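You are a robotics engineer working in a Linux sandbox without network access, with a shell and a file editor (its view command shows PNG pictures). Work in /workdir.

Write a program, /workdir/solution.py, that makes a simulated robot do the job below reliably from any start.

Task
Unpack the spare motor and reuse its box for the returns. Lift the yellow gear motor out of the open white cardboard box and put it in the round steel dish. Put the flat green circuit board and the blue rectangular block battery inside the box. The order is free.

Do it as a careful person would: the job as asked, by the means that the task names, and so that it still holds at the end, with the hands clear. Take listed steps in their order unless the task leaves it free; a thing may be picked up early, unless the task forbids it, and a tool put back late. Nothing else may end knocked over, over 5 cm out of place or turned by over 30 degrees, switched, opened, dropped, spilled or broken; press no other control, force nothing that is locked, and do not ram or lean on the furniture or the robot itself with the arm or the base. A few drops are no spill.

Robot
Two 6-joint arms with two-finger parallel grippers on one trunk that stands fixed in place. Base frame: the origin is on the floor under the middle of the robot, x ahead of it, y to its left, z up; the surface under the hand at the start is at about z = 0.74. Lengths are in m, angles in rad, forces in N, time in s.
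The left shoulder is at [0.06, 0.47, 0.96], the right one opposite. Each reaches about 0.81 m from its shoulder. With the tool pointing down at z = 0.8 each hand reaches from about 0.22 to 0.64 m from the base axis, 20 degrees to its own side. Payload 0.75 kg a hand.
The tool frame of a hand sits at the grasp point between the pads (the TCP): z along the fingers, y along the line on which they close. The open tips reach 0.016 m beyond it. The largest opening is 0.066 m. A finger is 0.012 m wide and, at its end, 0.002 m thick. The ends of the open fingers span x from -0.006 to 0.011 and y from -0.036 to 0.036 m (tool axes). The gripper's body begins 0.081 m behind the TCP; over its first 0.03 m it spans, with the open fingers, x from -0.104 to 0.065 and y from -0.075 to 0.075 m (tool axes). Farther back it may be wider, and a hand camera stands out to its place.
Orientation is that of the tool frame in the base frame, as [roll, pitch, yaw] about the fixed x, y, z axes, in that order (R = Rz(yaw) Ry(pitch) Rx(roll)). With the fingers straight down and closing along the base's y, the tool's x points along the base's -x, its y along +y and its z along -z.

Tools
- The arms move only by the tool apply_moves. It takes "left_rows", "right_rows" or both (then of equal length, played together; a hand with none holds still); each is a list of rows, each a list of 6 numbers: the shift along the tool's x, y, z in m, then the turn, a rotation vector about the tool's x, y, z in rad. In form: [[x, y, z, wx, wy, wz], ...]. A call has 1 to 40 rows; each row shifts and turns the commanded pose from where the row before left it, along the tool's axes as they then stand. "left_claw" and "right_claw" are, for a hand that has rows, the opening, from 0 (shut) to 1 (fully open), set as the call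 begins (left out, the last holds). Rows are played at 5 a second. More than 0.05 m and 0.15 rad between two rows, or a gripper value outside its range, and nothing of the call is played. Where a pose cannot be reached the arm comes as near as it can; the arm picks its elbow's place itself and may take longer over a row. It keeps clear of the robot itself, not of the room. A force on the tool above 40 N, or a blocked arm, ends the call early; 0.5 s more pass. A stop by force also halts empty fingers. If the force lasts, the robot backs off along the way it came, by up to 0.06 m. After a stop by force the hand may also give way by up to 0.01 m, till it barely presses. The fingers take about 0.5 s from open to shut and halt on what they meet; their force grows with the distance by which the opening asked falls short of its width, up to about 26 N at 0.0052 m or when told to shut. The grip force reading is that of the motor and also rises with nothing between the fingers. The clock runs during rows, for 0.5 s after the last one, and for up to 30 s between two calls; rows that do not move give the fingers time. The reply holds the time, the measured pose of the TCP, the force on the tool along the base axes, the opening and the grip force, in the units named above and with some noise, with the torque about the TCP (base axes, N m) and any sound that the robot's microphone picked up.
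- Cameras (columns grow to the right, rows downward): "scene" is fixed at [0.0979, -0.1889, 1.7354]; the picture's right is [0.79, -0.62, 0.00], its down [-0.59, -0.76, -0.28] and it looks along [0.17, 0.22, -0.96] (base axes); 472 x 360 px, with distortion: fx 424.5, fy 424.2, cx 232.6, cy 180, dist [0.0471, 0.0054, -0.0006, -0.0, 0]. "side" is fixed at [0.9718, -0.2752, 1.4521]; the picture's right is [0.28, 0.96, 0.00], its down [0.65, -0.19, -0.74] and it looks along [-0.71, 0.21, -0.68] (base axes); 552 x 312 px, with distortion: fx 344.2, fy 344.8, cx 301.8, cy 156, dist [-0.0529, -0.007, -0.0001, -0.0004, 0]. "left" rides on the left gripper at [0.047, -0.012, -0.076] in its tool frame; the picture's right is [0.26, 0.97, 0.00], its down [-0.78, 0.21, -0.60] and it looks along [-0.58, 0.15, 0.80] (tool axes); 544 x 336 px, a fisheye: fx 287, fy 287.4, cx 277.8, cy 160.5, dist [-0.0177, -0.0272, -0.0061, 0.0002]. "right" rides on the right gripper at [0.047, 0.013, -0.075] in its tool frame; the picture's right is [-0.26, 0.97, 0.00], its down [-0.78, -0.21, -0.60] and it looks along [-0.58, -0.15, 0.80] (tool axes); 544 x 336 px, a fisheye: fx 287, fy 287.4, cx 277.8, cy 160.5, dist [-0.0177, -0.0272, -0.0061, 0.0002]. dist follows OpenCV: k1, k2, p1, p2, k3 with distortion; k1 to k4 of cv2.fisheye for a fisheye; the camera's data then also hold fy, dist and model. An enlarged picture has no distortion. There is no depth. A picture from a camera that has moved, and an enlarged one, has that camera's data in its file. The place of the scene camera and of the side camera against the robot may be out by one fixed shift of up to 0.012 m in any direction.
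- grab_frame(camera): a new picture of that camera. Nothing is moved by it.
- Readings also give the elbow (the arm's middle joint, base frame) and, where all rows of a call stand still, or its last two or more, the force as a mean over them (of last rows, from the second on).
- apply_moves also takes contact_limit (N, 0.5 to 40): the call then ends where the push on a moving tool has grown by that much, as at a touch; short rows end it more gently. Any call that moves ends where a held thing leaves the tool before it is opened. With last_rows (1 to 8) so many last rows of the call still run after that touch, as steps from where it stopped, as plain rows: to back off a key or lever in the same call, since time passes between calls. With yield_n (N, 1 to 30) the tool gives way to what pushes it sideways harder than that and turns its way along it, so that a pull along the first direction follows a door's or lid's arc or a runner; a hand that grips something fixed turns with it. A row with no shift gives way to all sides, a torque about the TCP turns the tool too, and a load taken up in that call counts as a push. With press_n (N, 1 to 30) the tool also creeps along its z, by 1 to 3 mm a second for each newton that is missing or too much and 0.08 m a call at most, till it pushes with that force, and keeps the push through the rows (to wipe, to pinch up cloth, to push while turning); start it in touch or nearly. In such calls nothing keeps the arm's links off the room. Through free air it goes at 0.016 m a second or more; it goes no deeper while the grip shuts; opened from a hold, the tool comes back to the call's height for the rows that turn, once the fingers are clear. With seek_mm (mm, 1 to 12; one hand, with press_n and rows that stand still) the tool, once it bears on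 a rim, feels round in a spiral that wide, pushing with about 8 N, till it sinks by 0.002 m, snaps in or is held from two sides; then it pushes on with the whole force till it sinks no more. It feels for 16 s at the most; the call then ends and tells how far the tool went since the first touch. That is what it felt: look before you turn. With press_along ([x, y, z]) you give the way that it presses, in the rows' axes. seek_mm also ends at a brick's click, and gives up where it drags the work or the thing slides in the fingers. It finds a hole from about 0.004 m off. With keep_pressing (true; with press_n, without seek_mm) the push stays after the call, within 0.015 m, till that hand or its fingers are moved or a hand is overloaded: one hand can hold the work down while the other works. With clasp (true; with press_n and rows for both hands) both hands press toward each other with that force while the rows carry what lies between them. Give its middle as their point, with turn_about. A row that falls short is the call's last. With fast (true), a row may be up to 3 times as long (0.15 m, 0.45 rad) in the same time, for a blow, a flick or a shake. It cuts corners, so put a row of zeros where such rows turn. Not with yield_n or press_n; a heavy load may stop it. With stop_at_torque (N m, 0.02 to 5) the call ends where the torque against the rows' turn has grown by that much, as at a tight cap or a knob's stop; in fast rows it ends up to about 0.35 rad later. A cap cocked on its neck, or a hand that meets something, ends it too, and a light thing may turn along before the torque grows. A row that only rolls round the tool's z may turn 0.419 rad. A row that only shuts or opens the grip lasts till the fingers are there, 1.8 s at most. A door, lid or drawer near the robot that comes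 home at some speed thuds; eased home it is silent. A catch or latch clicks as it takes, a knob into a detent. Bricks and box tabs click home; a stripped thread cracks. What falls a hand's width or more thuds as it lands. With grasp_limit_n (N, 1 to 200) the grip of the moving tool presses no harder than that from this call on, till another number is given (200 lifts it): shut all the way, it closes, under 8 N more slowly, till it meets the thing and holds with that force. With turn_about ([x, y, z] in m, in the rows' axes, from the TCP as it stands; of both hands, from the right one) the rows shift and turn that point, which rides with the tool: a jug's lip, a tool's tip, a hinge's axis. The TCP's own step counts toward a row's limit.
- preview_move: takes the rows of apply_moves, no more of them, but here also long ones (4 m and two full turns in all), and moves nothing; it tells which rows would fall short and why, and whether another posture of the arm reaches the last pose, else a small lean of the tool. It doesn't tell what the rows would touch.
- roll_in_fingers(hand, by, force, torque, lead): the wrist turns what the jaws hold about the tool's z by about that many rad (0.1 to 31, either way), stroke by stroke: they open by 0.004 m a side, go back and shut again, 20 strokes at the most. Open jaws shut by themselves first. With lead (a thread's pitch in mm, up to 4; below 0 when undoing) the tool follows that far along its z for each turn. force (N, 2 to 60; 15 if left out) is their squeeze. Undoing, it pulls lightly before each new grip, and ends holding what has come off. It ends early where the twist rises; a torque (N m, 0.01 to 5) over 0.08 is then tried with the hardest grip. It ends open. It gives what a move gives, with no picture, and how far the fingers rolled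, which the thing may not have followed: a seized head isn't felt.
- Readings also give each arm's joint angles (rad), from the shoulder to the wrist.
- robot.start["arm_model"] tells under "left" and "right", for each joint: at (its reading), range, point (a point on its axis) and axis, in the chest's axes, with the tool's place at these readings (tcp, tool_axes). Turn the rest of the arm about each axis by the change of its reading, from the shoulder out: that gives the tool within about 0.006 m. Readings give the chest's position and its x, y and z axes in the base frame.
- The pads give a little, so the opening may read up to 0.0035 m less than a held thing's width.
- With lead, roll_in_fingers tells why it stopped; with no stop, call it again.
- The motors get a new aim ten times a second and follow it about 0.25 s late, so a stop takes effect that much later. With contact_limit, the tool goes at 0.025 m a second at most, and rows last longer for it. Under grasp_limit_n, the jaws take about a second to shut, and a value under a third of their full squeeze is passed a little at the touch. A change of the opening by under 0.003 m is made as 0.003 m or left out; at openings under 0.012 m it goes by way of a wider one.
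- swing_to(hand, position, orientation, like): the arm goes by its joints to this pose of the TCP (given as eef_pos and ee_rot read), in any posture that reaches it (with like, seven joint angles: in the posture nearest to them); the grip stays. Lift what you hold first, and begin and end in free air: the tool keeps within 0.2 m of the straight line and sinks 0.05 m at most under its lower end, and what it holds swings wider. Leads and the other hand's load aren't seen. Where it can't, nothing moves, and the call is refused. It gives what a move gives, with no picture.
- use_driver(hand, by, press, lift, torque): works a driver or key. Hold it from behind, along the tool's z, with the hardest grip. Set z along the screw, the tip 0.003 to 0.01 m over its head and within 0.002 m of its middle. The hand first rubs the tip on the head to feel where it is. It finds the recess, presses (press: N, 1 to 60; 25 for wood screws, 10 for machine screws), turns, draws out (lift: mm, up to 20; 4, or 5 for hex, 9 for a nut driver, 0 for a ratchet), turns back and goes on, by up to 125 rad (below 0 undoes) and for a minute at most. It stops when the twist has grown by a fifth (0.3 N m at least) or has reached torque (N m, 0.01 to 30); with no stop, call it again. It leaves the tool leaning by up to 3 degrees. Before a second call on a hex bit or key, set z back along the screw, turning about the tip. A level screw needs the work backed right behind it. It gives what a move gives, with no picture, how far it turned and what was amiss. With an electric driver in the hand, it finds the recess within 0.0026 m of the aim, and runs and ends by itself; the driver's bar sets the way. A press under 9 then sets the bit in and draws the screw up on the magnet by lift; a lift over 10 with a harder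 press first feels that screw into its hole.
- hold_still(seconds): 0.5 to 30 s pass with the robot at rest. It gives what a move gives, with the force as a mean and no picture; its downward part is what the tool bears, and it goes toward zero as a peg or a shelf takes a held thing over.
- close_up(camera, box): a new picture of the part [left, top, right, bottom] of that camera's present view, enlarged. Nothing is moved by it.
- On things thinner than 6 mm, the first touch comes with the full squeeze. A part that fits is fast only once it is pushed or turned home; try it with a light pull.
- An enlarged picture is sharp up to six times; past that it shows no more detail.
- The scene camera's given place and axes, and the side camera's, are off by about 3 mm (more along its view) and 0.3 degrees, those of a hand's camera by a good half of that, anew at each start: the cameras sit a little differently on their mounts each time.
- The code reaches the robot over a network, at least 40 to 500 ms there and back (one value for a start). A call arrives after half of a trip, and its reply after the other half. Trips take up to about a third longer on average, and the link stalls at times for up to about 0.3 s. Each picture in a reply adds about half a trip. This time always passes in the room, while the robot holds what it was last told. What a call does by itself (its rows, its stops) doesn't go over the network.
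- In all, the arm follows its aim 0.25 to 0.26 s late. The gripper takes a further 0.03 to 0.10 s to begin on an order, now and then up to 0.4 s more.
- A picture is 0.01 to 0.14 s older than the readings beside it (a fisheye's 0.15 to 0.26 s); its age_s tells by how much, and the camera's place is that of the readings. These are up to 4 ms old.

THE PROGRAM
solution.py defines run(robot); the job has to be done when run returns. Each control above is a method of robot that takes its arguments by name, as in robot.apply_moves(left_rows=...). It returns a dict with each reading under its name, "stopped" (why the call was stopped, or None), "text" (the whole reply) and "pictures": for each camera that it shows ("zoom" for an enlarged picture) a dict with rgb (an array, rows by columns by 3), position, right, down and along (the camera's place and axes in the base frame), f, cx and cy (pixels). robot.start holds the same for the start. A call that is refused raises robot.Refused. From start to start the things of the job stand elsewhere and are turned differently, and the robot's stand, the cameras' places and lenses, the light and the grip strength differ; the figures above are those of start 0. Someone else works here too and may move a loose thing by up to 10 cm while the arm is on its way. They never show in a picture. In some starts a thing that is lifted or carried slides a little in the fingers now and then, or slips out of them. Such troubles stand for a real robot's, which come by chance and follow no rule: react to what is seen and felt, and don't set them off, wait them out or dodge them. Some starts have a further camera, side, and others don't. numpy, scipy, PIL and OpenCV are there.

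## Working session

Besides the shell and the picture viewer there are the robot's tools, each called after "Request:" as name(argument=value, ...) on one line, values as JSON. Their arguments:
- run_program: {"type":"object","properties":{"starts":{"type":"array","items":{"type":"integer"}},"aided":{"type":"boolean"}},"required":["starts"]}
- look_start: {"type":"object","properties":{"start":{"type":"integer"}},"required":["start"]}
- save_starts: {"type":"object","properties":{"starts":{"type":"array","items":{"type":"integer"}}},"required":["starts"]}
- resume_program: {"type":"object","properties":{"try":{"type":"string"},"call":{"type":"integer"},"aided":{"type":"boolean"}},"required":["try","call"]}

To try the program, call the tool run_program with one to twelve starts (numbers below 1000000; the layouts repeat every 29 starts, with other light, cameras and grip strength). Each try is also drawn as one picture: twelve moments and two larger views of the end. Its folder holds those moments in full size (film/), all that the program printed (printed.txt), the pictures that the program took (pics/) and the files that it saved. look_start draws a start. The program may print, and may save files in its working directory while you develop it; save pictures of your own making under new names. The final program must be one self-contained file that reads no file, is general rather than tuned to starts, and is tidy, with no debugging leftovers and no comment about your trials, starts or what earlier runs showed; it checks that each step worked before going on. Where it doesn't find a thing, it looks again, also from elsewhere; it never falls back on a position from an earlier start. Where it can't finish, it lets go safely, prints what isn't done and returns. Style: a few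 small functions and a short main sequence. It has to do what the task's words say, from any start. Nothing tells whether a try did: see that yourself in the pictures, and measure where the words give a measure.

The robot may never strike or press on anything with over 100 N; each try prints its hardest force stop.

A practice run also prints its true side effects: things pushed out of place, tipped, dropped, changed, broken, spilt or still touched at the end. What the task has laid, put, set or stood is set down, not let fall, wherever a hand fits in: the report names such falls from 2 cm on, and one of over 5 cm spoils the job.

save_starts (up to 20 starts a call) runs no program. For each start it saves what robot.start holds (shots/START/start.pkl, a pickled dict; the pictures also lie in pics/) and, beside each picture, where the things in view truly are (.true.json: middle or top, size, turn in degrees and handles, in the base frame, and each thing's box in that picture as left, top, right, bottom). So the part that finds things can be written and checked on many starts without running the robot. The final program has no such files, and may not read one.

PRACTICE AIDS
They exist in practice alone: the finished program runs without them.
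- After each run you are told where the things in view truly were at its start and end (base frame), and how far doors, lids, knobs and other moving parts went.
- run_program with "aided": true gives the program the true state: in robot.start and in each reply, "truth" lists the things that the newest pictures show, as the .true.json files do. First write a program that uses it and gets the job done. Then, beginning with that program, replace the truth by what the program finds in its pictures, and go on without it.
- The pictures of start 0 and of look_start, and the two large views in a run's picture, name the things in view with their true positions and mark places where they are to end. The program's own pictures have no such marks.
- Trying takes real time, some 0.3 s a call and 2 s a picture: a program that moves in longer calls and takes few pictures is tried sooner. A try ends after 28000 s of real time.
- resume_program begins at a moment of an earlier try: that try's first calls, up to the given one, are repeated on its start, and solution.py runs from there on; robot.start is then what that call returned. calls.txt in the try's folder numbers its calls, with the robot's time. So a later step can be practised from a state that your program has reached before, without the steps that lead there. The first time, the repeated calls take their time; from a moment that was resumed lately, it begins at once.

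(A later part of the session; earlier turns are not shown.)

```bash
cd /workdir/dev; cat p1_see.py p2_find.py
```

```text
import copy
from contextlib import suppress

import cv2
import numpy as np
from scipy.ndimage import map_coordinates
from scipy.spatial.transform import Rotation

TABLE = 0.74
AREA = np.array([[0.10, -0.62], [0.80, 0.62]])  # the part of the bench that is mapped
CELL = 0.001                                    # side of a map cell
UP = np.array([0.0, 0.0, 1.0])
RANDOM = np.random.default_rng(0)


# ---------------------------------------------------------------- geometry

def frame(position=(0, 0, 0), turn=(0, 0, 0)):
    """A pose as a 4x4 matrix, from a position and a rotation vector (or stacks of them)."""
    position, turn = np.broadcast_arrays(np.asarray(position, float), np.asarray(turn, float))
    pose = np.zeros(position.shape[:-1] + (4, 4))
    pose[..., :3, :3] = Rotation.from_rotvec(turn.copy()).as_matrix()
    pose[..., :3, 3] = position
    pose[..., 3, 3] = 1
    return pose


def apply(pose, points):
    return points @ np.swapaxes(pose[..., :3, :3], -1, -2) + pose[..., None, :3, 3]


def turn_of(matrix):
    return Rotation.from_matrix(matrix[:3, :3]).as_rotvec()


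def nudged(pose, twist):
    """The pose shifted and turned about its own origin, both along the base's axes."""
    moved = frame(turn=twist[3:]) @ pose
    moved[:3, 3] = pose[:3, 3] + twist[:3]
    return moved


def twist_between(a, b):
    return np.r_[b[:3, 3] - a[:3, 3], turn_of(b[:3, :3] @ a[:3, :3].T)]


def unit(vectors):
    return vectors / (np.linalg.norm(vectors, axis=-1, keepdims=True) + 1e-12)


def heading(vector):
    return np.arctan2(vector[..., 1], vector[..., 0])


def wrap(angle, period=2 * np.pi):
    return (angle + period / 2) % period - period / 2


def hand_pose(position, yaw, tilt=0.0, roll=0.0):
    """Fingers down, the camera looking toward yaw, the tips tilted that way and rolled sideways."""
    roll, tilt, yaw = (np.multiply.outer(angle, axis) for angle, axis in zip((roll, np.pi - tilt, yaw), np.eye(3)))
    return frame(position, yaw) @ frame(turn=tilt) @ frame(turn=roll)


def block(size, middle=(0, 0, 0)):
    signs = np.array([[x, y, z] for x in (-1, 1) for y in (-1, 1) for z in (-1, 1)])
    return signs * np.asarray(size) / 2 + middle


def finger(width, side):
    """Points on the edges of one finger, in the tool frame."""
    sections = ((0.016, -0.005, 0.009, 0.002), (-0.006, -0.013, 0.017, 0.012), (-0.028, -0.020, 0.024, 0.022),
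                (-0.045, -0.026, 0.029, 0.026), (-0.058, -0.026, 0.029, 0.026), (-0.072, -0.026, 0.029, 0.026))
    return np.array([[x, side * (width / 2 + y), z]
                     for z, low, high, thick in sections for x in (low, high) for y in (0, thick)])


# ---------------------------------------------------------------- pictures

def blur(image, sigma):
    return cv2.GaussianBlur(image, (0, 0), sigma)


def local_mean(image, weights, sigma):
    return blur(image * weights, sigma) / (blur(weights, sigma) + 0.01)


def ramp(values, low, high):
    return np.clip((values - low) / (high - low), 0, 1)


class View:
    """A picture without distortion, with the camera's pose and colours measured against the wood."""

    def __init__(self, rgb, seen, lens, pose):
        self.rgb, self.seen, self.lens, self.pose = rgb, seen.astype(np.float32), lens, pose
        log = np.log(blur(rgb.astype(np.float32), 0.7) + 6)
        red, blue, light = log[..., 0] - log[..., 1], log[..., 2] - log[..., 1], log[..., 1]
        wood = seen & (abs(red - 0.25) < 0.2) & (abs(blue + 0.45) < 0.25) & (light > 4.2)
        if wood.sum() < 500:
            usual = (0.21, -0.35, 5.0)
        else:
            usual = [np.median(channel[wood]) for channel in (red, blue, light)]
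        self.red, self.blue, self.light = red - usual[0], blue - usual[1], light - usual[2]
        self.wood = ramp(np.hypot(self.red / 1.5, self.blue), 0.17, 0.11) * ramp(self.light, -1.3, -1.0)

    def project(self, points):
        local = (points - self.pose[:3, 3]) @ self.pose[:3, :3]
        return self.lens[0] * local[..., :2] / np.maximum(local[..., 2:], 0.003) + self.lens[1:]

    def sample(self, image, points):
        pixels = self.project(points)
        return map_coordinates(image, [pixels[..., 1], pixels[..., 0]], order=1)

    def plan(self, image, z=TABLE, low=AREA[0], high=AREA[1], cell=CELL):
        """The image as it falls on the level z; rows run along x, columns along y."""
        x, y = (np.arange(round((b - a) / cell)) * cell + a for a, b in zip(low, high))
        points = np.stack(np.broadcast_arrays(x[:, None], y, z), -1)
        pixels = np.clip(self.project(points), -9, 9999).astype(np.float32)
        return cv2.remap(image.astype(np.float32), pixels[..., 0], pixels[..., 1], cv2.INTER_LINEAR)

    def masked(self, points, inside=False, margin=7):
        """The view without what lies behind the solid with these corners, or with that alone."""
        hull = cv2.convexHull(np.clip(self.project(points), -9999, 9999).astype(np.int32))
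        mask = cv2.fillConvexPoly(np.full_like(self.seen, not inside), hull, int(inside))
        view = copy.copy(self)
        view.seen = self.seen * cv2.polylines(mask, [hull], True, 0, 2 * margin)
        return view


def camera_pose(picture):
    axes = np.c_[picture["right"], picture["down"], picture["along"]]
    return frame(picture["position"], Rotation.from_matrix(axes).as_rotvec())


def fisheye_view(picture):
    lens = np.array([picture["f"], 340.0, 240.0])
    source = np.array([[picture["f"], 0, picture["cx"]], [0, picture["fy"], picture["cy"]], [0, 0, 1]])
    target = np.array([[lens[0], 0, lens[1]], [0, lens[0], lens[2]], [0, 0, 1]])
    u, v = cv2.fisheye.initUndistortRectifyMap(source, np.array(picture["dist"], float), np.eye(3),
                                               target, (680, 480), cv2.CV_32FC1)
    rows, columns = picture["rgb"].shape[:2]
    seen = (u > 2) & (u < columns - 3) & (v > 2) & (v < rows - 3) & (np.hypot(u - picture["cx"], v - picture["cy"]) < 272)
    rgb = cv2.remap(picture["rgb"], u, v, cv2.INTER_CUBIC, borderMode=cv2.BORDER_REPLICATE)
    return View(rgb, seen, lens, camera_pose(picture))


def scene_view(robot):
    """A sharp picture of the bench, joined from close-ups of the scene camera."""
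    whole = robot.start["pictures"]["scene"]
    rows, columns = whole["rgb"].shape[:2]
    pose = camera_pose(whole)
    parts = int(np.ceil(1050 * (pose[2, 3] - TABLE) / whole["f"]))
    lens = np.array([whole["f"], whole["cx"], whole["cy"]]) * parts
    size = (columns * parts, rows * parts)
    local = (np.mgrid[0.22:0.69:0.02, -0.48:0.53:0.02, TABLE:1:1].reshape(3, -1).T - pose[:3, 3]) @ pose[:3, :3]
    wanted = (lens[0] * local[:, :2] / local[:, 2:] + lens[1:]) // (columns, rows)
    rgb, seen = np.zeros(size[::-1] + (3,), np.uint8), np.zeros(size[::-1], bool)
    for i, j in np.unique(wanted[((wanted >= 0) & (wanted < parts)).all(1)], axis=0):
        box = np.array([i * columns, j * rows, (i + 1) * columns, (j + 1) * rows]) / parts + (-4, -3, 4, 3)
        box = np.clip(box, 0, (columns, rows) * 2).astype(int)
        tile = robot.close_up(camera="scene", box=box.tolist())["pictures"]["zoom"]
        scale = lens[0] / tile["f"]
        warp = np.array([[scale, 0, lens[1] - scale * tile["cx"]], [0, scale, lens[2] - scale * tile["cy"]]])
        inside = cv2.warpAffine(np.ones(tile["rgb"].shape[:2], np.float32), warp, size) > 0.999
        rgb[inside] = cv2.warpAffine(tile["rgb"], warp, size)[inside]
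        seen |= inside
    return View(rgb, seen, lens, pose)


# ---------------------------------------------------------------- where a hand camera truly is

def grain(view, low=AREA[0], high=AREA[1]):
    """The wood's grain in plan, at an even contrast, and where there is any."""
    light = view.plan(view.light + view.blue / 2, TABLE, low, high)
    bare = (view.plan(view.wood * view.seen, TABLE, low, high) > 0.3) & (blur(abs(light - blur(light, 2.5)), 1) < 0.07)
    bare = cv2.erode(bare.astype(np.float32), np.ones((5, 5)))
    fine = (light - blur(light * bare, 2.5) / (blur(bare, 2.5) + 1e-4)) * bare
    fine /= np.sqrt(blur(fine * fine, 8) / (blur(bare, 8) + 1e-3)) + 0.003
    return np.clip(fine, -2.5, 2.5), bare


def match_grain(view, table, search, half, stride):
    """Places where patches of the view's grain seem to lie, and how far off the table's map has them."""
    height = view.pose[2, 3] - TABLE
    middle = (view.pose[:2, 3] + 0.6 * height * view.pose[:2, 2] - AREA[0]) / CELL
    span = min(1.5 * height + 0.05, 0.3) / CELL
    low, high = (np.clip(middle + s, search, np.array(table.shape) - search).astype(int) for s in (-span, span))
    found = []
    if min(high - low) > 2 * half:
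        fine, bare = grain(view, AREA[0] + low * CELL, AREA[0] + high * CELL)
        for i in range(half, fine.shape[0] - half, stride):
            for j in range(half, fine.shape[1] - half, stride):
                patch = np.s_[i - half:i + half + 1, j - half:j + half + 1]
                if bare[patch].mean() < 0.6:
                    continue
                (x, y), wide = low + (i, j), half + search
                fit = cv2.matchTemplate(table[x - wide:x + wide + 1, y - wide:y + wide + 1], fine[patch], cv2.TM_CCORR)
                a, b = np.unravel_index(fit.argmax(), fit.shape)
                strong = fit[a, b] > 0.25 * np.sqrt((fine[patch] ** 2).sum() * fine[patch].size)
                if strong and min(a, b) > 0 and max(a, b) < 2 * search:
                    found.append([x, y, a - search + vertex(fit[a - 1:a + 2, b]), b - search + vertex(fit[a, b - 1:b + 2])])
    found = np.reshape(found, (-1, 4)) * CELL
    return np.c_[found[:, :2] + AREA[0], np.full(len(found), TABLE)], found[:, 2:]


def vertex(three):
    return (three[0] - three[2]) / (2 * (three[0] + three[2] - 2 * three[1]) - 1e-9)


def solve_camera(pose, places, shifts, tolerance):
    """The camera pose that explains most of the shifts, their number, and the pose's information matrix."""
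    if len(places) < 8:
        return pose, 0, None
    rays = places - pose[:3, 3]
    moves = [np.broadcast_to(axis, rays.shape) for axis in np.eye(3)] + [np.cross(axis, rays) for axis in np.eye(3)]
    slopes = np.stack([move[:, :2] - rays[:, :2] * move[:, 2:] / rays[:, 2:] for move in moves], -1)
    prior = np.diag([0.08] * 3 + [0.012] * 3) ** 2
    picks = RANDOM.integers(len(places), size=(600, 3))
    a, b = slopes[picks].reshape(-1, 6, 6).transpose(0, 2, 1), shifts[picks].reshape(-1, 6, 1)
    guesses = np.linalg.solve(a @ a.transpose(0, 2, 1) + prior, a @ b)[..., 0]
    misses = np.linalg.norm(np.einsum("nij,kj->kni", slopes, guesses) - shifts, axis=2)
    twist = guesses[np.maximum(0, tolerance - misses).sum(1).argmax()]
    for _ in range(6):
        weights = np.maximum(0, 1 - ((slopes @ twist - shifts) ** 2).sum(1) / tolerance ** 2)
        a = (slopes * weights[:, None, None]).reshape(-1, 6)
        twist = np.linalg.solve(a.T @ a + prior / 10, a.T @ (shifts * weights[:, None]).ravel())
    return nudged(pose, twist), int((weights > 0).sum()), (a.T @ a + prior / 10) / 0.0015 ** 2


def register(view, table, roughly_known):
    """Corrects the view's pose by the wood's grain. Returns how sure that is, or None if it failed."""
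    expected, tries = view.pose, []
    for yaw in (0,) if roughly_known else (0, 0.08, -0.08):
        view.pose = nudged(expected, np.r_[0, 0, 0, UP * yaw])
        matches = match_grain(view, table, 14 if roughly_known else 50, 18, 16)
        tries.append(solve_camera(view.pose, *matches, 0.004))
    view.pose = max(tries, key=lambda result: result[1])[0]
    for search, tolerance in ((9, 0.002), (4, 0.0012)):
        places, shifts = match_grain(view, table, search, 14, 9)
        view.pose, count, information = solve_camera(view.pose, places, shifts, tolerance)
    if count < max(30, 0.5 * len(places)):
        view.pose = expected
        return None
    return information


# ---------------------------------------------------------------- finding the things

def green(view):
    return ramp(view.red, -0.35, -0.6) * ramp(view.blue, 0.25, 0.1)


def blue(view):
    return ramp(view.blue - view.red, 0.68, 0.88) * ramp(view.blue, 0.35, 0.5)


def yellow(view):
    """Smooth yellow. Glare bleaches the motor and the wood alike, so it is measured against the wood nearby."""
    depth = local_mean(view.blue, view.wood * view.seen, 25) - view.blue
    hue = ramp(depth - 1.3 * np.minimum(view.red, 0), 0.18, 0.32)
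    hue *= ramp(depth, 0.02, 0.1) * ramp(view.red, -0.35, -0.25) * ramp(view.light, -1.3, -1.0)
    speckle = local_mean(abs(view.light - blur(view.light, 1.5)), cv2.erode(hue, np.ones((3, 3))), 10)
    return hue * ramp(speckle, 0.08, 0.055)


def pale(view):
    return (1 - view.wood) * ramp(view.light, -1.1, -0.8)


def not_wood(view):
    return 1 - view.wood


class Thing:
    """A thing of the job. Its pose is that of the middle of its foot, with x along its length."""

    def __init__(self, name, colour, least, sizes, legs=0.0, bite=0.0, floor=0.0, wall=0.0):
        self.name, self.colour = name, colour
        self.least = least            # the score from which a fit counts
        self.sizes = np.array(sizes)  # of its coloured part, one for each way in which it can lie
        self.legs = legs              # how high that part is above its foot
        self.bite = bite              # how high above its foot the fingertips take it, at the least
        self.floor, self.wall = floor, wall
        self.size, self.pose, self.holder = self.sizes[0], None, None
        self.missed_at = []           # places where a hand camera has failed to see it
        self.handled = False

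    @property
    def astray(self):
        """Whether it has fallen back into the box, where it may lie anyhow, also beside the foam pad."""
        return self.handled and self.holder is BOX

    def corners(self, margin=0.0, size=None):
        size = self.size if size is None else size
        if self is not DISH:
            return block(size + 2 * margin, UP * (self.legs + size[2] / 2))
        angles = np.linspace(0, 2 * np.pi, 14, endpoint=False)
        return np.c_[np.cos(angles), np.sin(angles), 0 * angles] * (size[0] / 2 + margin) + UP * self.legs

    def bulk(self):
        """The corners of all of it."""
        corners = self.corners() * ((1.55, 1.1, 1.2) if self is MOTOR else 1)
        return np.r_[corners, corners * (0.85, 0.85, 0)]

    def distance(self, place):
        """How far the place is from where the thing was last seen, if it was."""
        return 0 if self.pose is None else np.linalg.norm(place[:2] - self.pose[:2, 3])

    def misses(self, pose):
        return sum(np.linalg.norm(place - pose[:3, 3]) < 0.01 for place in self.missed_at)

    def rim(self):
        corners = self.corners()
        return apply(self.pose, corners[corners[:, 2] > corners[:, 2].max() - 0.001])

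    def inside(self, points):
        """How far within its outline the points lie, seen from above, and how far under its top."""
        local, most = apply(np.linalg.inv(self.pose), points), self.bulk().max(0)
        if self is DISH:
            return most[0] - np.hypot(local[..., 0], local[..., 1]), most[2] - local[..., 2]
        return (most - abs(local))[..., :2].min(-1), most[2] - local[..., 2]


BOX = Thing("box", pale, 0.68, [(0.110, 0.090, 0.097)], floor=0.014, wall=0.002)
DISH = Thing("dish", not_wood, 0.4, [(0.153, 0.153, 0.0)], legs=0.041, floor=0.014, wall=0.02)
BOARD = Thing("circuit board", green, 0.56, [(0.070, 0.050, 0.0016)], legs=0.008, bite=-0.002)
MOTOR = Thing("motor", yellow, 0.38, [(0.049, 0.0225, 0.019)], bite=0.005)
BATTERY = Thing("battery", blue, 0.62, [(0.0265, 0.0175, 0.046), (0.046, 0.0265, 0.0175), (0.046, 0.0175, 0.0265)], bite=0.004)
THINGS = (BOX, DISH, BOARD, MOTOR, BATTERY)
JOBS = {MOTOR: DISH, BOARD: BOX, BATTERY: BOX}


def climb(score, start, spread, rounds=9, count=160):
    """The best parameters near start, by a narrowing random search, and their score."""
    best, spread = np.array(start, float), np.array(spread, float)
    for _ in range(rounds):
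        trials = best + RANDOM.normal(size=(count, len(best))) * spread * (np.arange(count) > 0)[:, None]
        values = score(trials)
        order = np.argsort(values)[::-1]
        best, spread = trials[order[0]], np.minimum(0.3 * spread + 0.6 * trials[order[:12]].std(0), 0.75 * spread)
    return best, values[order[0]]


def within_outline(view, row_sums, corners):
    """The sums of some images within the outlines of a stack of solids, and the outlines' areas."""
    pixels = view.project(corners)
    top, tall = pixels[..., 1].min(1), np.ptp(pixels[..., 1], axis=1)
    rows = top[:, None] + tall[:, None] * (np.arange(24) + 0.5) / 24
    a, b = (pixels[:, None, index] for index in np.triu_indices(pixels.shape[1], 1))
    part = (rows[..., None] - a[..., 1]) / (b[..., 1] - a[..., 1] + 1e-9)
    columns, crossing = a[..., 0] + part * (b[..., 0] - a[..., 0]), (part >= 0) & (part <= 1)
    left, right = np.where(crossing, columns, 1e9).min(2), np.where(crossing, columns, -1e9).max(2)
    ends = [[rows, np.clip(side - 0.5, 0, view.seen.shape[1] - 1)] for side in (left, right)]
    sums = [map_coordinates(s, ends[1], order=1) - map_coordinates(s, ends[0], order=1) for s in row_sums]
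    return np.array([values.mean(1) * tall for values in sums + [right - left]])


def patches(view, thing):
    """Where the thing's colour is seen, with the gaps of print and wires closed."""
    radius = int(view.lens[0] * 0.005 / (view.pose[2, 3] - TABLE)) + 1
    kernel = cv2.getStructuringElement(cv2.MORPH_ELLIPSE, (2 * radius + 1, 2 * radius + 1))
    return cv2.morphologyEx((thing.colour(view) * view.seen).astype(np.float32), cv2.MORPH_CLOSE, kernel) * view.seen


def outline_score(view, thing, colour, on_wood):
    """A function that tells for a stack of poses how well the colour fills the thing's outline and no more."""
    solid = on_wood * not_wood(view) * view.seen
    filling = np.maximum(colour, solid) if thing is BATTERY else colour  # much of the battery is label
    images = (colour, filling, np.maximum(filling, 0.3 * solid), view.seen)
    row_sums = [np.cumsum(image, axis=1, dtype=float) for image in images]

    def score(poses, size):
        inner, outer = (within_outline(view, row_sums, apply(poses, thing.corners(m, size))) for m in (0, 0.005))
        coloured, filled, _, seen, area = inner
        _, _, spilt, ring_seen, ring = np.maximum(outer - inner, 0)
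        inside = np.minimum(coloured / (0.15 * seen + 1), 1) * filled / (0.8 * seen + 0.2 * area + 1)
        return inside - (1.5 * spilt + 0.15 * (ring - ring_seen)) / (0.8 * ring_seen + 0.2 * ring + 1)
    return score


def standing(params, level):
    x, y, yaw = np.moveaxis(params, -1, 0)
    return frame(np.stack([x, y, 0 * x + level], -1), np.multiply.outer(yaw, UP))


def blobs(view, thing, colour, level):
    """Places in plan where a patch of the thing's size stands out, the clearest first."""
    cell = 0.003
    image = view.plan(blur(colour, 1.0), level + thing.legs + thing.size[2] / 2, cell=cell)
    sigma = thing.sizes[0, :2].mean() / 3.3 / cell
    peaks = blur(image, sigma) - blur(image, 2 * sigma)
    cells = np.argwhere((peaks > 0.04) & (peaks == cv2.dilate(peaks, np.ones((9, 9)))))
    return cells[np.argsort(-peaks[tuple(cells.T)])] * cell + AREA[0]


def outline_fits(view, thing, holder, colour):
    """Scores, poses and sizes with which the thing's outline fits the colour, on the table or in the holder."""
    level = TABLE + (holder.floor if holder else 0)
    score, fits = outline_score(view, thing, colour, holder is None), []
    for place in [place for place in blobs(view, thing, colour, level) if thing.distance(place) < 0.13][:6]:
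        for size in thing.sizes:
            def at(params):
                return score(standing(params, level), size)
            yaws = (0,) if thing is DISH else np.arange(4) * np.pi / 4
            params, value = max((climb(at, [*place, yaw], [size[0] / 7, size[0] / 7, 0.3], 4, 60) for yaw in yaws),
                                key=lambda fit: fit[1])
            if value > 0.15:
                params, value = climb(at, params, [0.002, 0.002, 0.08], 7, 80)
                fits.append((value + 0.15 * bool(holder), standing(params, level), size, holder))
    return fits


def rim_score(view, thing):
    """A function that tells for a stack of poses how clearly the rim of the box or the dish shows there."""
    if thing is BOX:
        along = np.linspace(-0.92, 0.92, 16)
        shape = np.concatenate([np.c_[along, 0 * along + side, 0 * along][:, axes]
                               for side in (-1, 1) for axes in ([0, 1, 2], [1, 0, 2])])
        points, outward = shape * (BOX.size / 2 - 0.001) + UP * BOX.size[2], 0.0028 * np.fix(shape)
    else:
        shape = Rotation.from_rotvec(np.outer(np.arange(64) * np.pi / 32, UP)).apply([1, 0, 0])
        points, outward = shape * 0.074 + UP * DISH.legs, 0.003 * shape
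    tone = view.light - 2 * view.blue * (thing is DISH)

    def score(poses):
        def at(image, offset):
            return view.sample(image, apply(poses, points + offset))
        inner, outer = at(tone, -outward), at(tone, outward)
        if thing is BOX:  # a thin bright line
            line = np.maximum(at(tone, -outward / 4), at(tone, outward / 4))
            paler = np.maximum(at(view.blue, -outward / 4) - at(view.blue, outward), 0)
            clear = np.tanh((line - np.maximum(inner, outer - paler)) / 0.12) * ramp(line, -0.7, -0.2)
        else:             # more of a step across it than along it
            beside = at(tone, np.cross(UP, 2 * outward) - outward)
            clear = np.tanh(abs(outer - inner) / 0.35) - np.tanh(abs(beside - inner) / 0.35)
        seen = at(view.seen, -outward) * at(view.seen, outward)
        return (clear * seen * (1 - at(view.wood, -outward))).sum(1) / (0.75 * seen.sum(1) + 0.25 * len(shape))
    return score


def fit_rim(view, thing, pose, turns, spread, count):
    score, start = rim_score(view, thing), np.r_[pose[:2, 3], heading(pose[:3, 0])]

    def at(params):
        return score(standing(params, TABLE)) - 0.002 * (((params - start)[:, :2] / spread) ** 2).sum(1)
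    params, value = max((climb(at, start + (0, 0, turn), [spread, spread, 13 * spread], 9, count) for turn in turns),
                        key=lambda fit: fit[1])
    return value, standing(params, TABLE)


def motor_middle(view, gearbox):
    """Where to grasp the motor: beside its plug, toward the end that the red wire runs to."""
    spots = np.mgrid[-0.045:0.046:0.0015, -0.016:0.017:0.0015, 0.019:1:1].reshape(3, -1).T
    wire = view.sample(ramp(view.red, 0.3, 0.6) * view.seen, apply(gearbox, spots))
    return gearbox @ frame((0.017 * np.tanh(6 * wire @ np.clip(spots[:, 0] / 0.015, -1, 1) / (wire.sum() + 2)), 0, 0))


def all_fits(view, thing):
    fits = []
    for holder in (BOX, DISH):
        if holder.pose is not None and thing not in (BOX, holder):
            if thing is not DISH:
                within = view.masked(holder.rim(), inside=True, margin=2)
                fits += outline_fits(within, thing, holder, patches(within, thing))
            view = view.masked(apply(holder.pose, holder.corners()), margin=2)
    colour = patches(view, thing)
    fits += outline_fits(view, thing, None, colour)
    if thing not in JOBS:
        turns = np.arange(8 if thing is BOX else 2) * np.pi / 2
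        return [fit_rim(view, thing, fit[1], turns, 0.011, 300) + fit[2:] for fit in fits]
    if thing.pose is not None and thing.holder is None and thing is not MOTOR:  # glare may have bleached it
        expected = view.masked(apply(thing.pose, thing.corners(0.007)), inside=True, margin=1)
        fits += outline_fits(view, thing, None, np.maximum(colour, pale(view) * expected.seen))
    return fits


def locate(view, thing):
    """Sets the thing's pose by this view, and returns whether it shows there."""
    fits = all_fits(view, thing)
    dbg('   locate', thing.name, [(round(f[0], 2), f[1][:2, 3].round(3).tolist(), f[3] and f[3].name) for f in sorted(fits, key=lambda f: -f[0])[:3]])  #D
    if thing.pose is not None:
        fits = [(value + 0.15 * (thing.distance(pose[:2, 3]) < thing.size[0] / 2), pose, *rest) for value, pose, *rest in fits]
    fits = [fit for fit in fits if fit[0] >= thing.least]
    if not fits:
        return False
    _, thing.pose, thing.size, thing.holder = max(fits, key=lambda fit: fit[0] - 0.07 * thing.misses(fit[1]))
    if thing is MOTOR:
        thing.pose = motor_middle(view, thing.pose)
    compare(thing)  #D
    return True


def follow(view, thing):
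    """Refines the thing's pose by a hand camera's view, and returns whether it is still about there."""
    if thing in JOBS:
        return locate(view, thing)
    value, pose = fit_rim(view, thing, thing.pose, (0, 0), 0.003, 250)
    dbg('   rim', thing.name, round(value, 2), (twist_between(thing.pose, pose) * [1e3, 1e3, 0, 0, 0, 57.3])[[0, 1, 5]].round(1))  #D
    shifts = np.mgrid[-0.1:0.1:0.0025, -0.1:0.1:0.0025, 0:1].reshape(3, -1).T
    elsewhere = rim_score(view, thing)(frame(shifts[np.linalg.norm(shifts, axis=1) > 0.009]) @ pose).max()
    dbg('      elsewhere', round(elsewhere, 2))  #D
    if value > max(0.2, elsewhere - 0.03):
        thing.pose = pose
    compare(thing)  #D
    return thing.pose is pose or thing.misses(thing.pose) > 0  # a survey since has found it in the same place


def shows_inside(view, thing, holder):
    """Whether a good part of the thing's colour shows within the holder's rim."""
    view = view.masked(holder.rim(), inside=True, margin=2)
    area = view.plan(thing.colour(view) * view.seen, TABLE + 0.02).sum() * CELL ** 2
    dbg('   inside', thing.name, round(area / np.prod(thing.sizes[0, :2]), 2))  #D
    return area > 0.15 * np.prod(thing.sizes[0, :2])
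```

```bash
cd /workdir/dev; cat p3_arm.py p4_plan.py
```

```text
# ---------------------------------------------------------------- an arm

class Trouble(Exception):
    """A step didn't go as planned."""


class Moved(Trouble):
    """A thing was seen in a new place."""


class Blocked(Trouble):
    """The hand has met something."""


class Lost(Trouble):
    """A thing can't be seen or can't be reached."""


class Arm:
    """One arm. All poses are true ones; the error of its readings is learnt from what its camera sees."""

    REACH = 0.577  # from shoulder to wrist; any straighter and the joints' friction reads as a push
    # How large the errors may be: joint zeros, sag of shoulder and elbow, the map's place,
    # and the camera's place on the hand.
    SPREAD = np.r_[0.02, 0.01, 0.015, 0.06, 0.02, 0.03, 0.04, 0.04, 0.008, 0.008, 0.002, [0.005] * 3,
                   [0.0018] * 3, [0.003] * 3]

    def __init__(self, robot, side):
        model = robot.start["arm_model"][side]
        shoulder, elbow, wrist = np.array(model["point"])[[1, 3, 5]]
        self.robot, self.side, self.reading = robot, side, robot.start
        self.shoulder = shoulder + robot.start["chest position"]
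        self.upper, self.fore, self.hand = np.linalg.norm(np.diff([shoulder, elbow, wrist, model["tcp"]], axis=0), axis=1)
        self.errors, self.rest = np.zeros(len(self.SPREAD)), np.zeros(6)
        self.normal, self.evidence = np.diag(self.SPREAD ** -2.0), np.zeros(len(self.SPREAD))
        self.looks, self.asked = 0, self.width
        self.load, self.hold = None, None  # the thing in the fingers, and its pose in the tool frame

    @property
    def width(self):
        return self.reading[self.side + "_grip_width"]

    @property
    def squeeze(self):
        return self.reading[self.side + "_finger_force"]

    @property
    def read_pose(self):
        turn = Rotation.from_euler("xyz", self.reading[self.side + "_ee_rot"]).as_rotvec()
        return frame(self.reading[self.side + "_eef_pos"], turn)

    @property
    def pose(self):
        return nudged(self.read_pose, self.offset(self.read_pose))

    def solids(self):
        """The fingers and their load, in the tool frame."""
        load = [apply(self.hold, self.load.bulk() * 1.1)] if self.load else []
        return [finger(self.width, -1), finger(self.width, 1)] + load

    def wrist(self, pose):
        return pose[..., :3, 3] - self.hand * pose[..., :3, 2]

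    def joints(self, pose):
        """The elbow's place and the six joints' axes at a pose (or a stack of them)."""
        out = self.wrist(pose) - self.shoulder
        span, across = np.linalg.norm(out, axis=-1, keepdims=True), unit(np.cross(UP, out))
        along = np.minimum((self.upper ** 2 + span ** 2 - self.fore ** 2) / (2 * span), self.upper)
        upper = along * unit(out) + np.sqrt(np.maximum(self.upper ** 2 - along ** 2, 0)) * np.cross(unit(out), across)
        bend = unit(np.cross(out - upper, pose[..., :3, 2]))
        bend *= np.sign((bend * across).sum(-1, keepdims=True))
        return self.shoulder + upper, np.broadcast_arrays(UP, across, across, unit(out - upper), bend, pose[..., :3, 2])

    def slopes(self, pose):
        """How each of the errors shifts and turns the hand at this pose."""
        tcp, wrist, (elbow, axes) = pose[:3, 3], self.wrist(pose), self.joints(pose)
        joints = np.r_[np.cross(axes, tcp - [self.shoulder, self.shoulder, elbow, wrist, wrist, wrist]).T, np.transpose(axes)]
        sag = joints[:, 1:3] * [np.hypot(*(wrist - joint)[:2]) for joint in (self.shoulder, elbow)]
        return np.c_[joints, sag, np.eye(6), np.kron(np.eye(2), pose[:3, :3])]

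    def offset(self, read):
        return self.slopes(read)[:, :-6] @ self.errors[:-6] + self.rest

    def as_read(self, pose):
        read = pose
        for _ in range(3):
            read = nudged(pose, -self.offset(read))
        return read

    def radius(self, points):
        return np.linalg.norm((points - self.shoulder)[..., :2], axis=-1)

    def stretch(self, pose):
        return np.linalg.norm(self.wrist(pose) - self.shoulder - self.errors[8:11], axis=-1)

    def leaning(self, pose):
        """The pose, with the fingers leaning outward if that is needed to reach it."""
        across = np.cross(pose[:3, 3] - self.shoulder, UP)
        for _ in range(50):
            if self.stretch(pose) <= self.REACH:
                break
            pose = nudged(pose, np.r_[0, 0, 0, 0.015 * unit(across)])
        return pose

    def look(self, table):
        """A view from the hand camera; it also refines what is known of the arm's errors."""
        picture = self.robot.grab_frame(camera=self.side)["pictures"][self.side]
        view, read = fisheye_view(picture), self.read_pose
        expected = self.pose  #D
        mount, slopes = np.linalg.inv(read) @ view.pose, self.slopes(read)
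        view.pose = nudged(read, slopes @ self.errors + self.rest) @ mount
        for solid in self.solids():
            view = view.masked(apply(self.pose, solid))
        information = register(view, table, self.looks > 1)
        if information is not None:
            measured = twist_between(read, view.pose @ np.linalg.inv(mount))
            lever = np.eye(6)
            lever[:3, 3:] = np.cross(np.eye(3), read[:3, 3] - view.pose[:3, 3]).T
            noise = lever @ np.linalg.inv(information) @ lever.T + np.diag([0.0002] * 3 + [0.0007] * 3) ** 2
            unmodelled = np.diag([0.0005] * 3 + [0.0015] * 3) ** 2
            weight = np.linalg.inv(noise + unmodelled)
            self.normal += slopes.T @ weight @ slopes
            self.evidence += slopes.T @ weight @ measured
            self.errors = np.linalg.solve(self.normal, self.evidence)
            self.rest = unmodelled @ weight @ (measured - slopes @ self.errors)
            self.looks += 1
        dbg('   look', len(_LOG) - 1, self.side, information is not None, (twist_between(expected, self.pose) * ([1e3] * 3 + [57.3] * 3)).round(1))  #D
        return view

    def play(self, poses, still=2, width=None, **options):
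        """Plays the steps from the present reading through these poses (as read), with the fingers so wide."""
        if width is not None:
            self.asked = float(np.clip(width, 0, 0.066))
            options[self.side + "_claw"] = self.asked / 0.066
        path = [self.read_pose] + poses
        steps = [np.linalg.inv(a) @ b for a, b in zip(path, path[1:])]
        rows = [np.r_[step[:3, 3], turn_of(step)].tolist() for step in steps] + [[0.0] * 6] * still
        for first in range(0, len(rows), 40):
            self.reading = self.robot.apply_moves(**{self.side + "_rows": rows[first:first + 40]}, **options)
            if self.load and (self.width < 0.008 or "left the tool" in str(self.reading["stopped"])):
                lost, self.load = self.load, None
                raise Trouble(f"the {lost.name} slipped out of the fingers")
            if self.reading["stopped"]:
                raise Blocked(self.reading["stopped"])

    def grip(self, width):
        self.play([], 3, width)

    def step(self, goal, pace=0.03, **options):
        """One move on a straight line for the wrist; the hand turns the way that its last joint allows."""
        ends = [self.read_pose, self.as_read(goal)]
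        wrists = [self.wrist(pose) for pose in ends]
        outward = [heading(wrist - self.shoulder) for wrist in wrists]
        yaws = [out + wrap(heading(pose[:3, 1]) - np.pi / 2 - out) for pose, out in zip(ends, outward)]
        leans = [turn_of(frame(turn=-UP * yaw) @ pose @ hand_pose((0, 0, 0), 0).T) for pose, yaw in zip(ends, yaws)]
        turning = abs(yaws[1] - yaws[0]) + np.linalg.norm(leans[1] - leans[0])
        length = np.linalg.norm(wrists[1] - wrists[0]) + self.hand * np.linalg.norm(leans[1] - leans[0])
        poses = []
        for part in np.linspace(0, 1, int(max(length / pace, turning / 0.13)) + 2)[1:]:
            wrist, yaw, lean = (a + part * (b - a) for a, b in (wrists, yaws, leans))
            pose = frame(wrist, UP * yaw) @ frame(turn=lean) @ hand_pose((0, 0, 0), 0)
            poses.append(pose @ frame((0, 0, self.hand)))
        self.play(poses, **options)
        dbg('     ', len(_LOG) - 1, self.side, 'to', goal[:3, 3].round(3), 'miss', (twist_between(goal, self.pose) * ([1e3] * 3 + [57.3] * 3)).round(1), self.reading[self.side + '_ft_force'], self.width, round(self.stretch(goal), 3))  #D

    def take_up_slack(self):
        """Before a lift: loads the shoulder up to its friction, so that the fingers don't swing inward."""
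        across = np.cross(self.pose[:3, 3] - self.shoulder, UP)
        self.play([frame(self.shoulder, 0.04 * unit(across)) @ frame(-self.shoulder) @ self.read_pose], 0)

    def distance(self, goal):
        return np.linalg.norm(goal[:3, 3] - self.pose[:3, 3])

    def miss(self, goal):
        return max(self.distance(goal), 0.07 * np.linalg.norm(twist_between(self.pose, goal)[3:]))

    def move(self, goal, within=0.012, **options):
        """Steps to the goal till the friction's lag is made up. Returns whether the hand got down to it."""
        short = np.inf
        for _ in range(3):
            self.step(goal, **options)
            short, before = self.pose[2, 3] - goal[2, 3], short
            if self.miss(goal) < within or short > max(0.008, before - 0.002):
                break
        return short < max(within, 0.008)


# ---------------------------------------------------------------- choosing the hand's poses

GRID = 0.004                         # side of a cell of the clutter map
PAD = np.array([0.002, 0.0, 0.012])  # between the ends of the pads, in the tool frame
BODY = np.concatenate([grid.reshape(3, -1).T for grid in (  # the underside of the gripper and its cameras
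    np.mgrid[-0.022:0.022:3j, -0.075:0.075:11j, -0.078:0:1j],
    np.mgrid[0.04:0.064:2j, -0.03:0.03:5j, -0.069:0:1j],
    np.mgrid[-0.12:-0.05:4j, -0.025:0.025:3j, -0.085:0:1j])])
BODY = np.r_[BODY, BODY - (0, 0, 0.045), BODY[::2] - (0, 0, 0.11)]  # and the way on which it comes
BEAM = (0.187, 0.845)                # x and z of the upper front edge of the robot's own beam
PRESS_RADIUS = 0.708                 # how far from the shoulder the pads can press on the board


def clutter_map(view):
    """Guessed heights of what stands around, from its width; the floor beside the bench counts as clutter."""
    free = (view.wood * view.seen > 0.5).astype(np.uint8)
    for thing in THINGS:
        if thing.pose is not None:
            cv2.fillConvexPoly(free, cv2.convexHull(view.project(apply(thing.pose, thing.bulk() * 1.1)).astype(np.int32)), 1)
    taken = cv2.morphologyEx((view.plan(free, cell=GRID) < 0.5).astype(np.uint8), cv2.MORPH_CLOSE, np.ones((2, 2)))
    heights = np.minimum(cv2.distanceTransform(taken, cv2.DIST_L2, 3) * 2 * GRID, 0.05)
    bulky = cv2.morphologyEx(taken, cv2.MORPH_OPEN, cv2.getStructuringElement(cv2.MORPH_ELLIPSE, (25, 25)))
    bulky[:round((0.45 - AREA[0, 0]) / GRID)] = 0  # near the robot, what is that wide is the floor
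    tall = 0.16 * cv2.dilate(cv2.dilate(bulky, np.ones((9, 9))) * taken, np.ones((5, 5)))
    return blur(np.maximum(cv2.dilate(heights, np.ones((9, 9))) * taken, tall).astype(np.float32), 0.8)


def on_map(image, points):
    return map_coordinates(image, np.moveaxis((points[..., :2] - AREA[0]) / GRID, -1, 0), order=1, mode="nearest")


def clearance(bench, thing, points):
    """How far the points are from the clutter and from the other things."""
    gaps = [-other.inside(points)[0] for other in THINGS if other.pose is not None and other is not thing]
    room = cv2.distanceTransform((bench.clutter < 0.003).astype(np.uint8), cv2.DIST_L2, 3) * GRID
    return np.min([on_map(room, points), *gaps], 0)


def opening(thing, holder, hand):
    """How wide the fingers open around the thing; the box's walls leave them little room."""
    wish = thing.size[1] + (0.028 if thing.astray else 0.02)
    if holder is not BOX:
        return min(wish, 0.066)
    return min(wish, 0.0525 if abs(hand[:3, 1] @ BOX.pose[:3, 0]) > 0.7 else 0.03)


def grasp_yaws(thing):
    """The yaws from which the thing can be grasped; into the box the fingers fit only square to the walls."""
    if thing.holder is not BOX:
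        return [0, np.pi]
    yaws = wrap(heading(BOX.pose[:3, 0]) - heading(thing.pose[:3, 0]) + np.arange(4) * np.pi / 2)
    return [yaw for yaw in yaws if abs(np.cos(yaw)) * opening(thing, BOX, thing.pose @ hand_pose(0 * UP, yaw)) > 0.021]


def hand_cost(bench, arm, hands, thing, holder):
    """How bad each of a stack of hand poses is for work on the thing, on the table or in the holder."""
    width = opening(thing, holder, hands[0])
    points = apply(hands, np.r_[finger(width, -1), finger(width, 1), BODY])
    depth = np.maximum(TABLE - 0.002 - points[..., 2], np.maximum((BEAM - points[..., ::2]).min(-1), 0))
    if holder is None:
        depth += 0.25 * np.maximum(TABLE + on_map(bench.clutter, points) - points[..., 2], 0)
    for other in THINGS:
        if other.pose is not None and other is not thing and other.holder is None:
            within, under = other.inside(points)
            deep = np.minimum(other.wall - within, under) if other is holder else np.minimum(within, under) + 0.008
            depth = np.maximum(depth, deep)
    stretch = arm.stretch(hands)
    twisted = np.arccos(np.clip((arm.joints(hands)[1][4] * hands[..., :3, 1]).sum(-1), -1, 1))
    return (depth.max(-1) / 0.003 + depth.sum(-1) / 0.04
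            + ((stretch - np.clip(stretch, 0.24, 0.555)) / 0.025) ** 2 + np.maximum(stretch - arm.REACH, 0) / 0.001
            + (twisted / 3) ** 2 + 30 * np.maximum(twisted - 2.8, 0))


def tips_at(width, height, along, across, yaw, tilt, roll):
    """Hand poses in a thing's frame, with the lowest fingertip at this height above its foot."""
    hands = hand_pose((0, 0, 0), yaw, tilt, roll)
    lowest = apply(hands, np.r_[finger(width, -1), finger(width, 1)])[..., 2].min(-1)
    pad = hands[..., :3, :3] @ PAD
    hands[..., :3, 3] = np.stack([along - pad[..., 0], across - pad[..., 1], height - lowest], -1)
    return hands


def grasps(thing, params):
    height = max(thing.bite, thing.size[2] - 0.032) - 0.006 * thing.astray
    return tips_at(thing.size[1], height, *np.moveaxis(params, -1, 0))


def best_grasp(bench, arm, thing, yaw, skew=0.06):
    """The cost and the hand's pose, in the thing's frame, of the best grasp from about this yaw."""
    ideal = np.array([0, 0, yaw, 0, 0])
    slack = np.array([0.012, 0.002, skew, 0.45, 0.04] if thing is BOARD else [0.003, 0.002, skew, 0.45, 0.08])
    if thing.astray:
        slack[[0, 1, 4]] = 0.012, (opening(thing, BOX, thing.pose @ grasps(thing, ideal)) - thing.size[1]) / 4, 0.15

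    def score(params):
        steep = 40 * np.maximum(abs(params[:, 3] - 0.3) - 0.42, 0)
        hands = thing.pose @ grasps(thing, params)
        return -(((params - ideal) / slack) ** 2).sum(1) - steep - hand_cost(bench, arm, hands, thing, thing.holder)
    params, value = climb(score, ideal, np.minimum(slack, 0.6), 12, 250)
    return -value, grasps(thing, params)


def set_down_poses(thing, params, level):
    """Poses of the thing from x, y, yaw, height and lean; and the cost of its drop or of pressing it level."""
    poses = frame(turn=np.c_[params[:, 4:], 0 * params[:, 0]]) @ standing(params[:, :3] * (0, 0, 1), 0)
    pressed = np.maximum(-apply(poses, thing.bulk())[..., 2].min(-1) - params[:, 3], 0)
    poses[:, :3, 3] = np.c_[params[:, :2], level + params[:, 3]]
    lean = np.linalg.norm(params[:, 4:], axis=1)
    return poses, (params[:, 3] ** 2 + pressed ** 2) / 0.01 ** 2 + lean ** 2 * (thing.size[2] / 0.007 + 1) + (lean / 0.42) ** 4


def best_delivery(bench, arm, thing, hold, holder):
    """The cost and the hand's pose, in the holder's frame, of the best way to set the thing down in it."""
    middle = np.r_[holder.pose[:2, 3], heading(holder.pose[:3, 0]) + np.pi / 2]
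    level = TABLE + holder.floor - thing.legs + 0.006 * any(other.holder is holder for other in THINGS if other is not thing)
    slack = np.array([0.004, 0.004, 0.05] if holder is BOX else [0.012, 0.012, 9.0])

    def score(params):
        poses, cost = set_down_poses(thing, params, level)
        off = params[:, :3] - middle
        off[:, 2] = wrap(off[:, 2], np.pi)
        jut = np.maximum(holder.wall + 0.003 - holder.inside(apply(poses, thing.bulk()))[0].min(-1), 0) / 0.002
        return -cost - jut - ((off / slack) ** 2).sum(1) - hand_cost(bench, arm, poses @ np.linalg.inv(hold), thing, holder)
    spread = [*np.minimum(slack, 0.8), 0.004, 0.15, 0.15]
    params, value = max((climb(score, [*middle + (0, 0, turn), 0.003, 0, 0], spread, 14, 250) for turn in (0, np.pi)),
                        key=lambda fit: fit[1])
    return -value, np.linalg.inv(holder.pose) @ set_down_poses(thing, params[None], level)[0][0] @ np.linalg.inv(hold)


def best_relay(bench, arm, taker, thing):
    """The hand's pose for setting its load down on a free spot where the taker can grasp it from straight above."""
    upright = grasps(thing, np.array([[0, 0, 0, 0, 0], [0, 0, np.pi, 0, 0]]))

    def score(params):
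        poses, cost = set_down_poses(thing, params, TABLE)
        spots, gap = standing(params[:, :3], TABLE), clearance(bench, thing, apply(poses, thing.bulk())).min(-1)
        cost = 3 * cost + (np.maximum(0.05 - gap, 0) / 0.018) ** 2
        cost += 4 * sum(np.linalg.norm(params[:, :2] - end[:2, 3], axis=1) for end in (arm.pose, JOBS[thing].pose) if end is not None)
        cost += np.minimum(*(hand_cost(bench, taker, spots @ grasp, thing, None) for grasp in upright))
        return -cost - hand_cost(bench, arm, poses @ np.linalg.inv(arm.hold), thing, None)
    starts = RANDOM.uniform([0.17, -0.35, -np.pi, 0, 0, 0], [0.55, 0.35, np.pi, 0, 0, 0], (3000, 6))
    params, value = max((climb(score, start, [0.02, 0.02, 0.3, 0.001, 0.08, 0.08], 9, 120)
                         for start in starts[np.argsort(-score(starts))[:5]]), key=lambda fit: fit[1])
    dbg('  relay', round(-value, 1), params.round(3))  #D
    return set_down_poses(thing, params[None], TABLE)[0][0] @ np.linalg.inv(arm.hold)


def best_press(bench, arm, width, yaw):
    """The hand's pose for pressing on the board, as near its middle as the arm reaches and well inside its feet."""
    spots = apply(BOARD.pose, np.mgrid[-0.025:0.025:11j, -0.015:0.015:7j, 0:0:1j].reshape(3, -1).T)
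    spot = min(spots, key=lambda spot: BOARD.distance(spot) + 10 * max(arm.radius(spot), PRESS_RADIUS))
    tilts = np.arange(0, 0.69, 0.02)  # any flatter, and the pads' ends no longer touch it
    hands = frame(spot) @ tips_at(width, BOARD.legs + BOARD.size[2], 0, 0, yaw, tilts, 0)
    return hands[np.argmin(hand_cost(bench, arm, hands, BOARD, None) + (tilts / 0.45) ** 2)]


def best_pull(bench, arm):
    """The shift that gives the board room to turn and brings it well within the arm's reach."""
    pulls = np.mgrid[-0.04:0.04:17j, -0.04:0.04:17j, 0:0:1j].reshape(3, -1).T
    spots = BOARD.pose[:3, 3] + pulls
    cramped = np.maximum(0.05 - clearance(bench, BOARD, spots), 0) / 0.008
    far = np.maximum(arm.radius(spots) - 0.66, 0) / 0.015
    return pulls[np.argmin(cramped ** 2 + far ** 2 + (pulls ** 2).sum(1) / 0.025 ** 2)]
```

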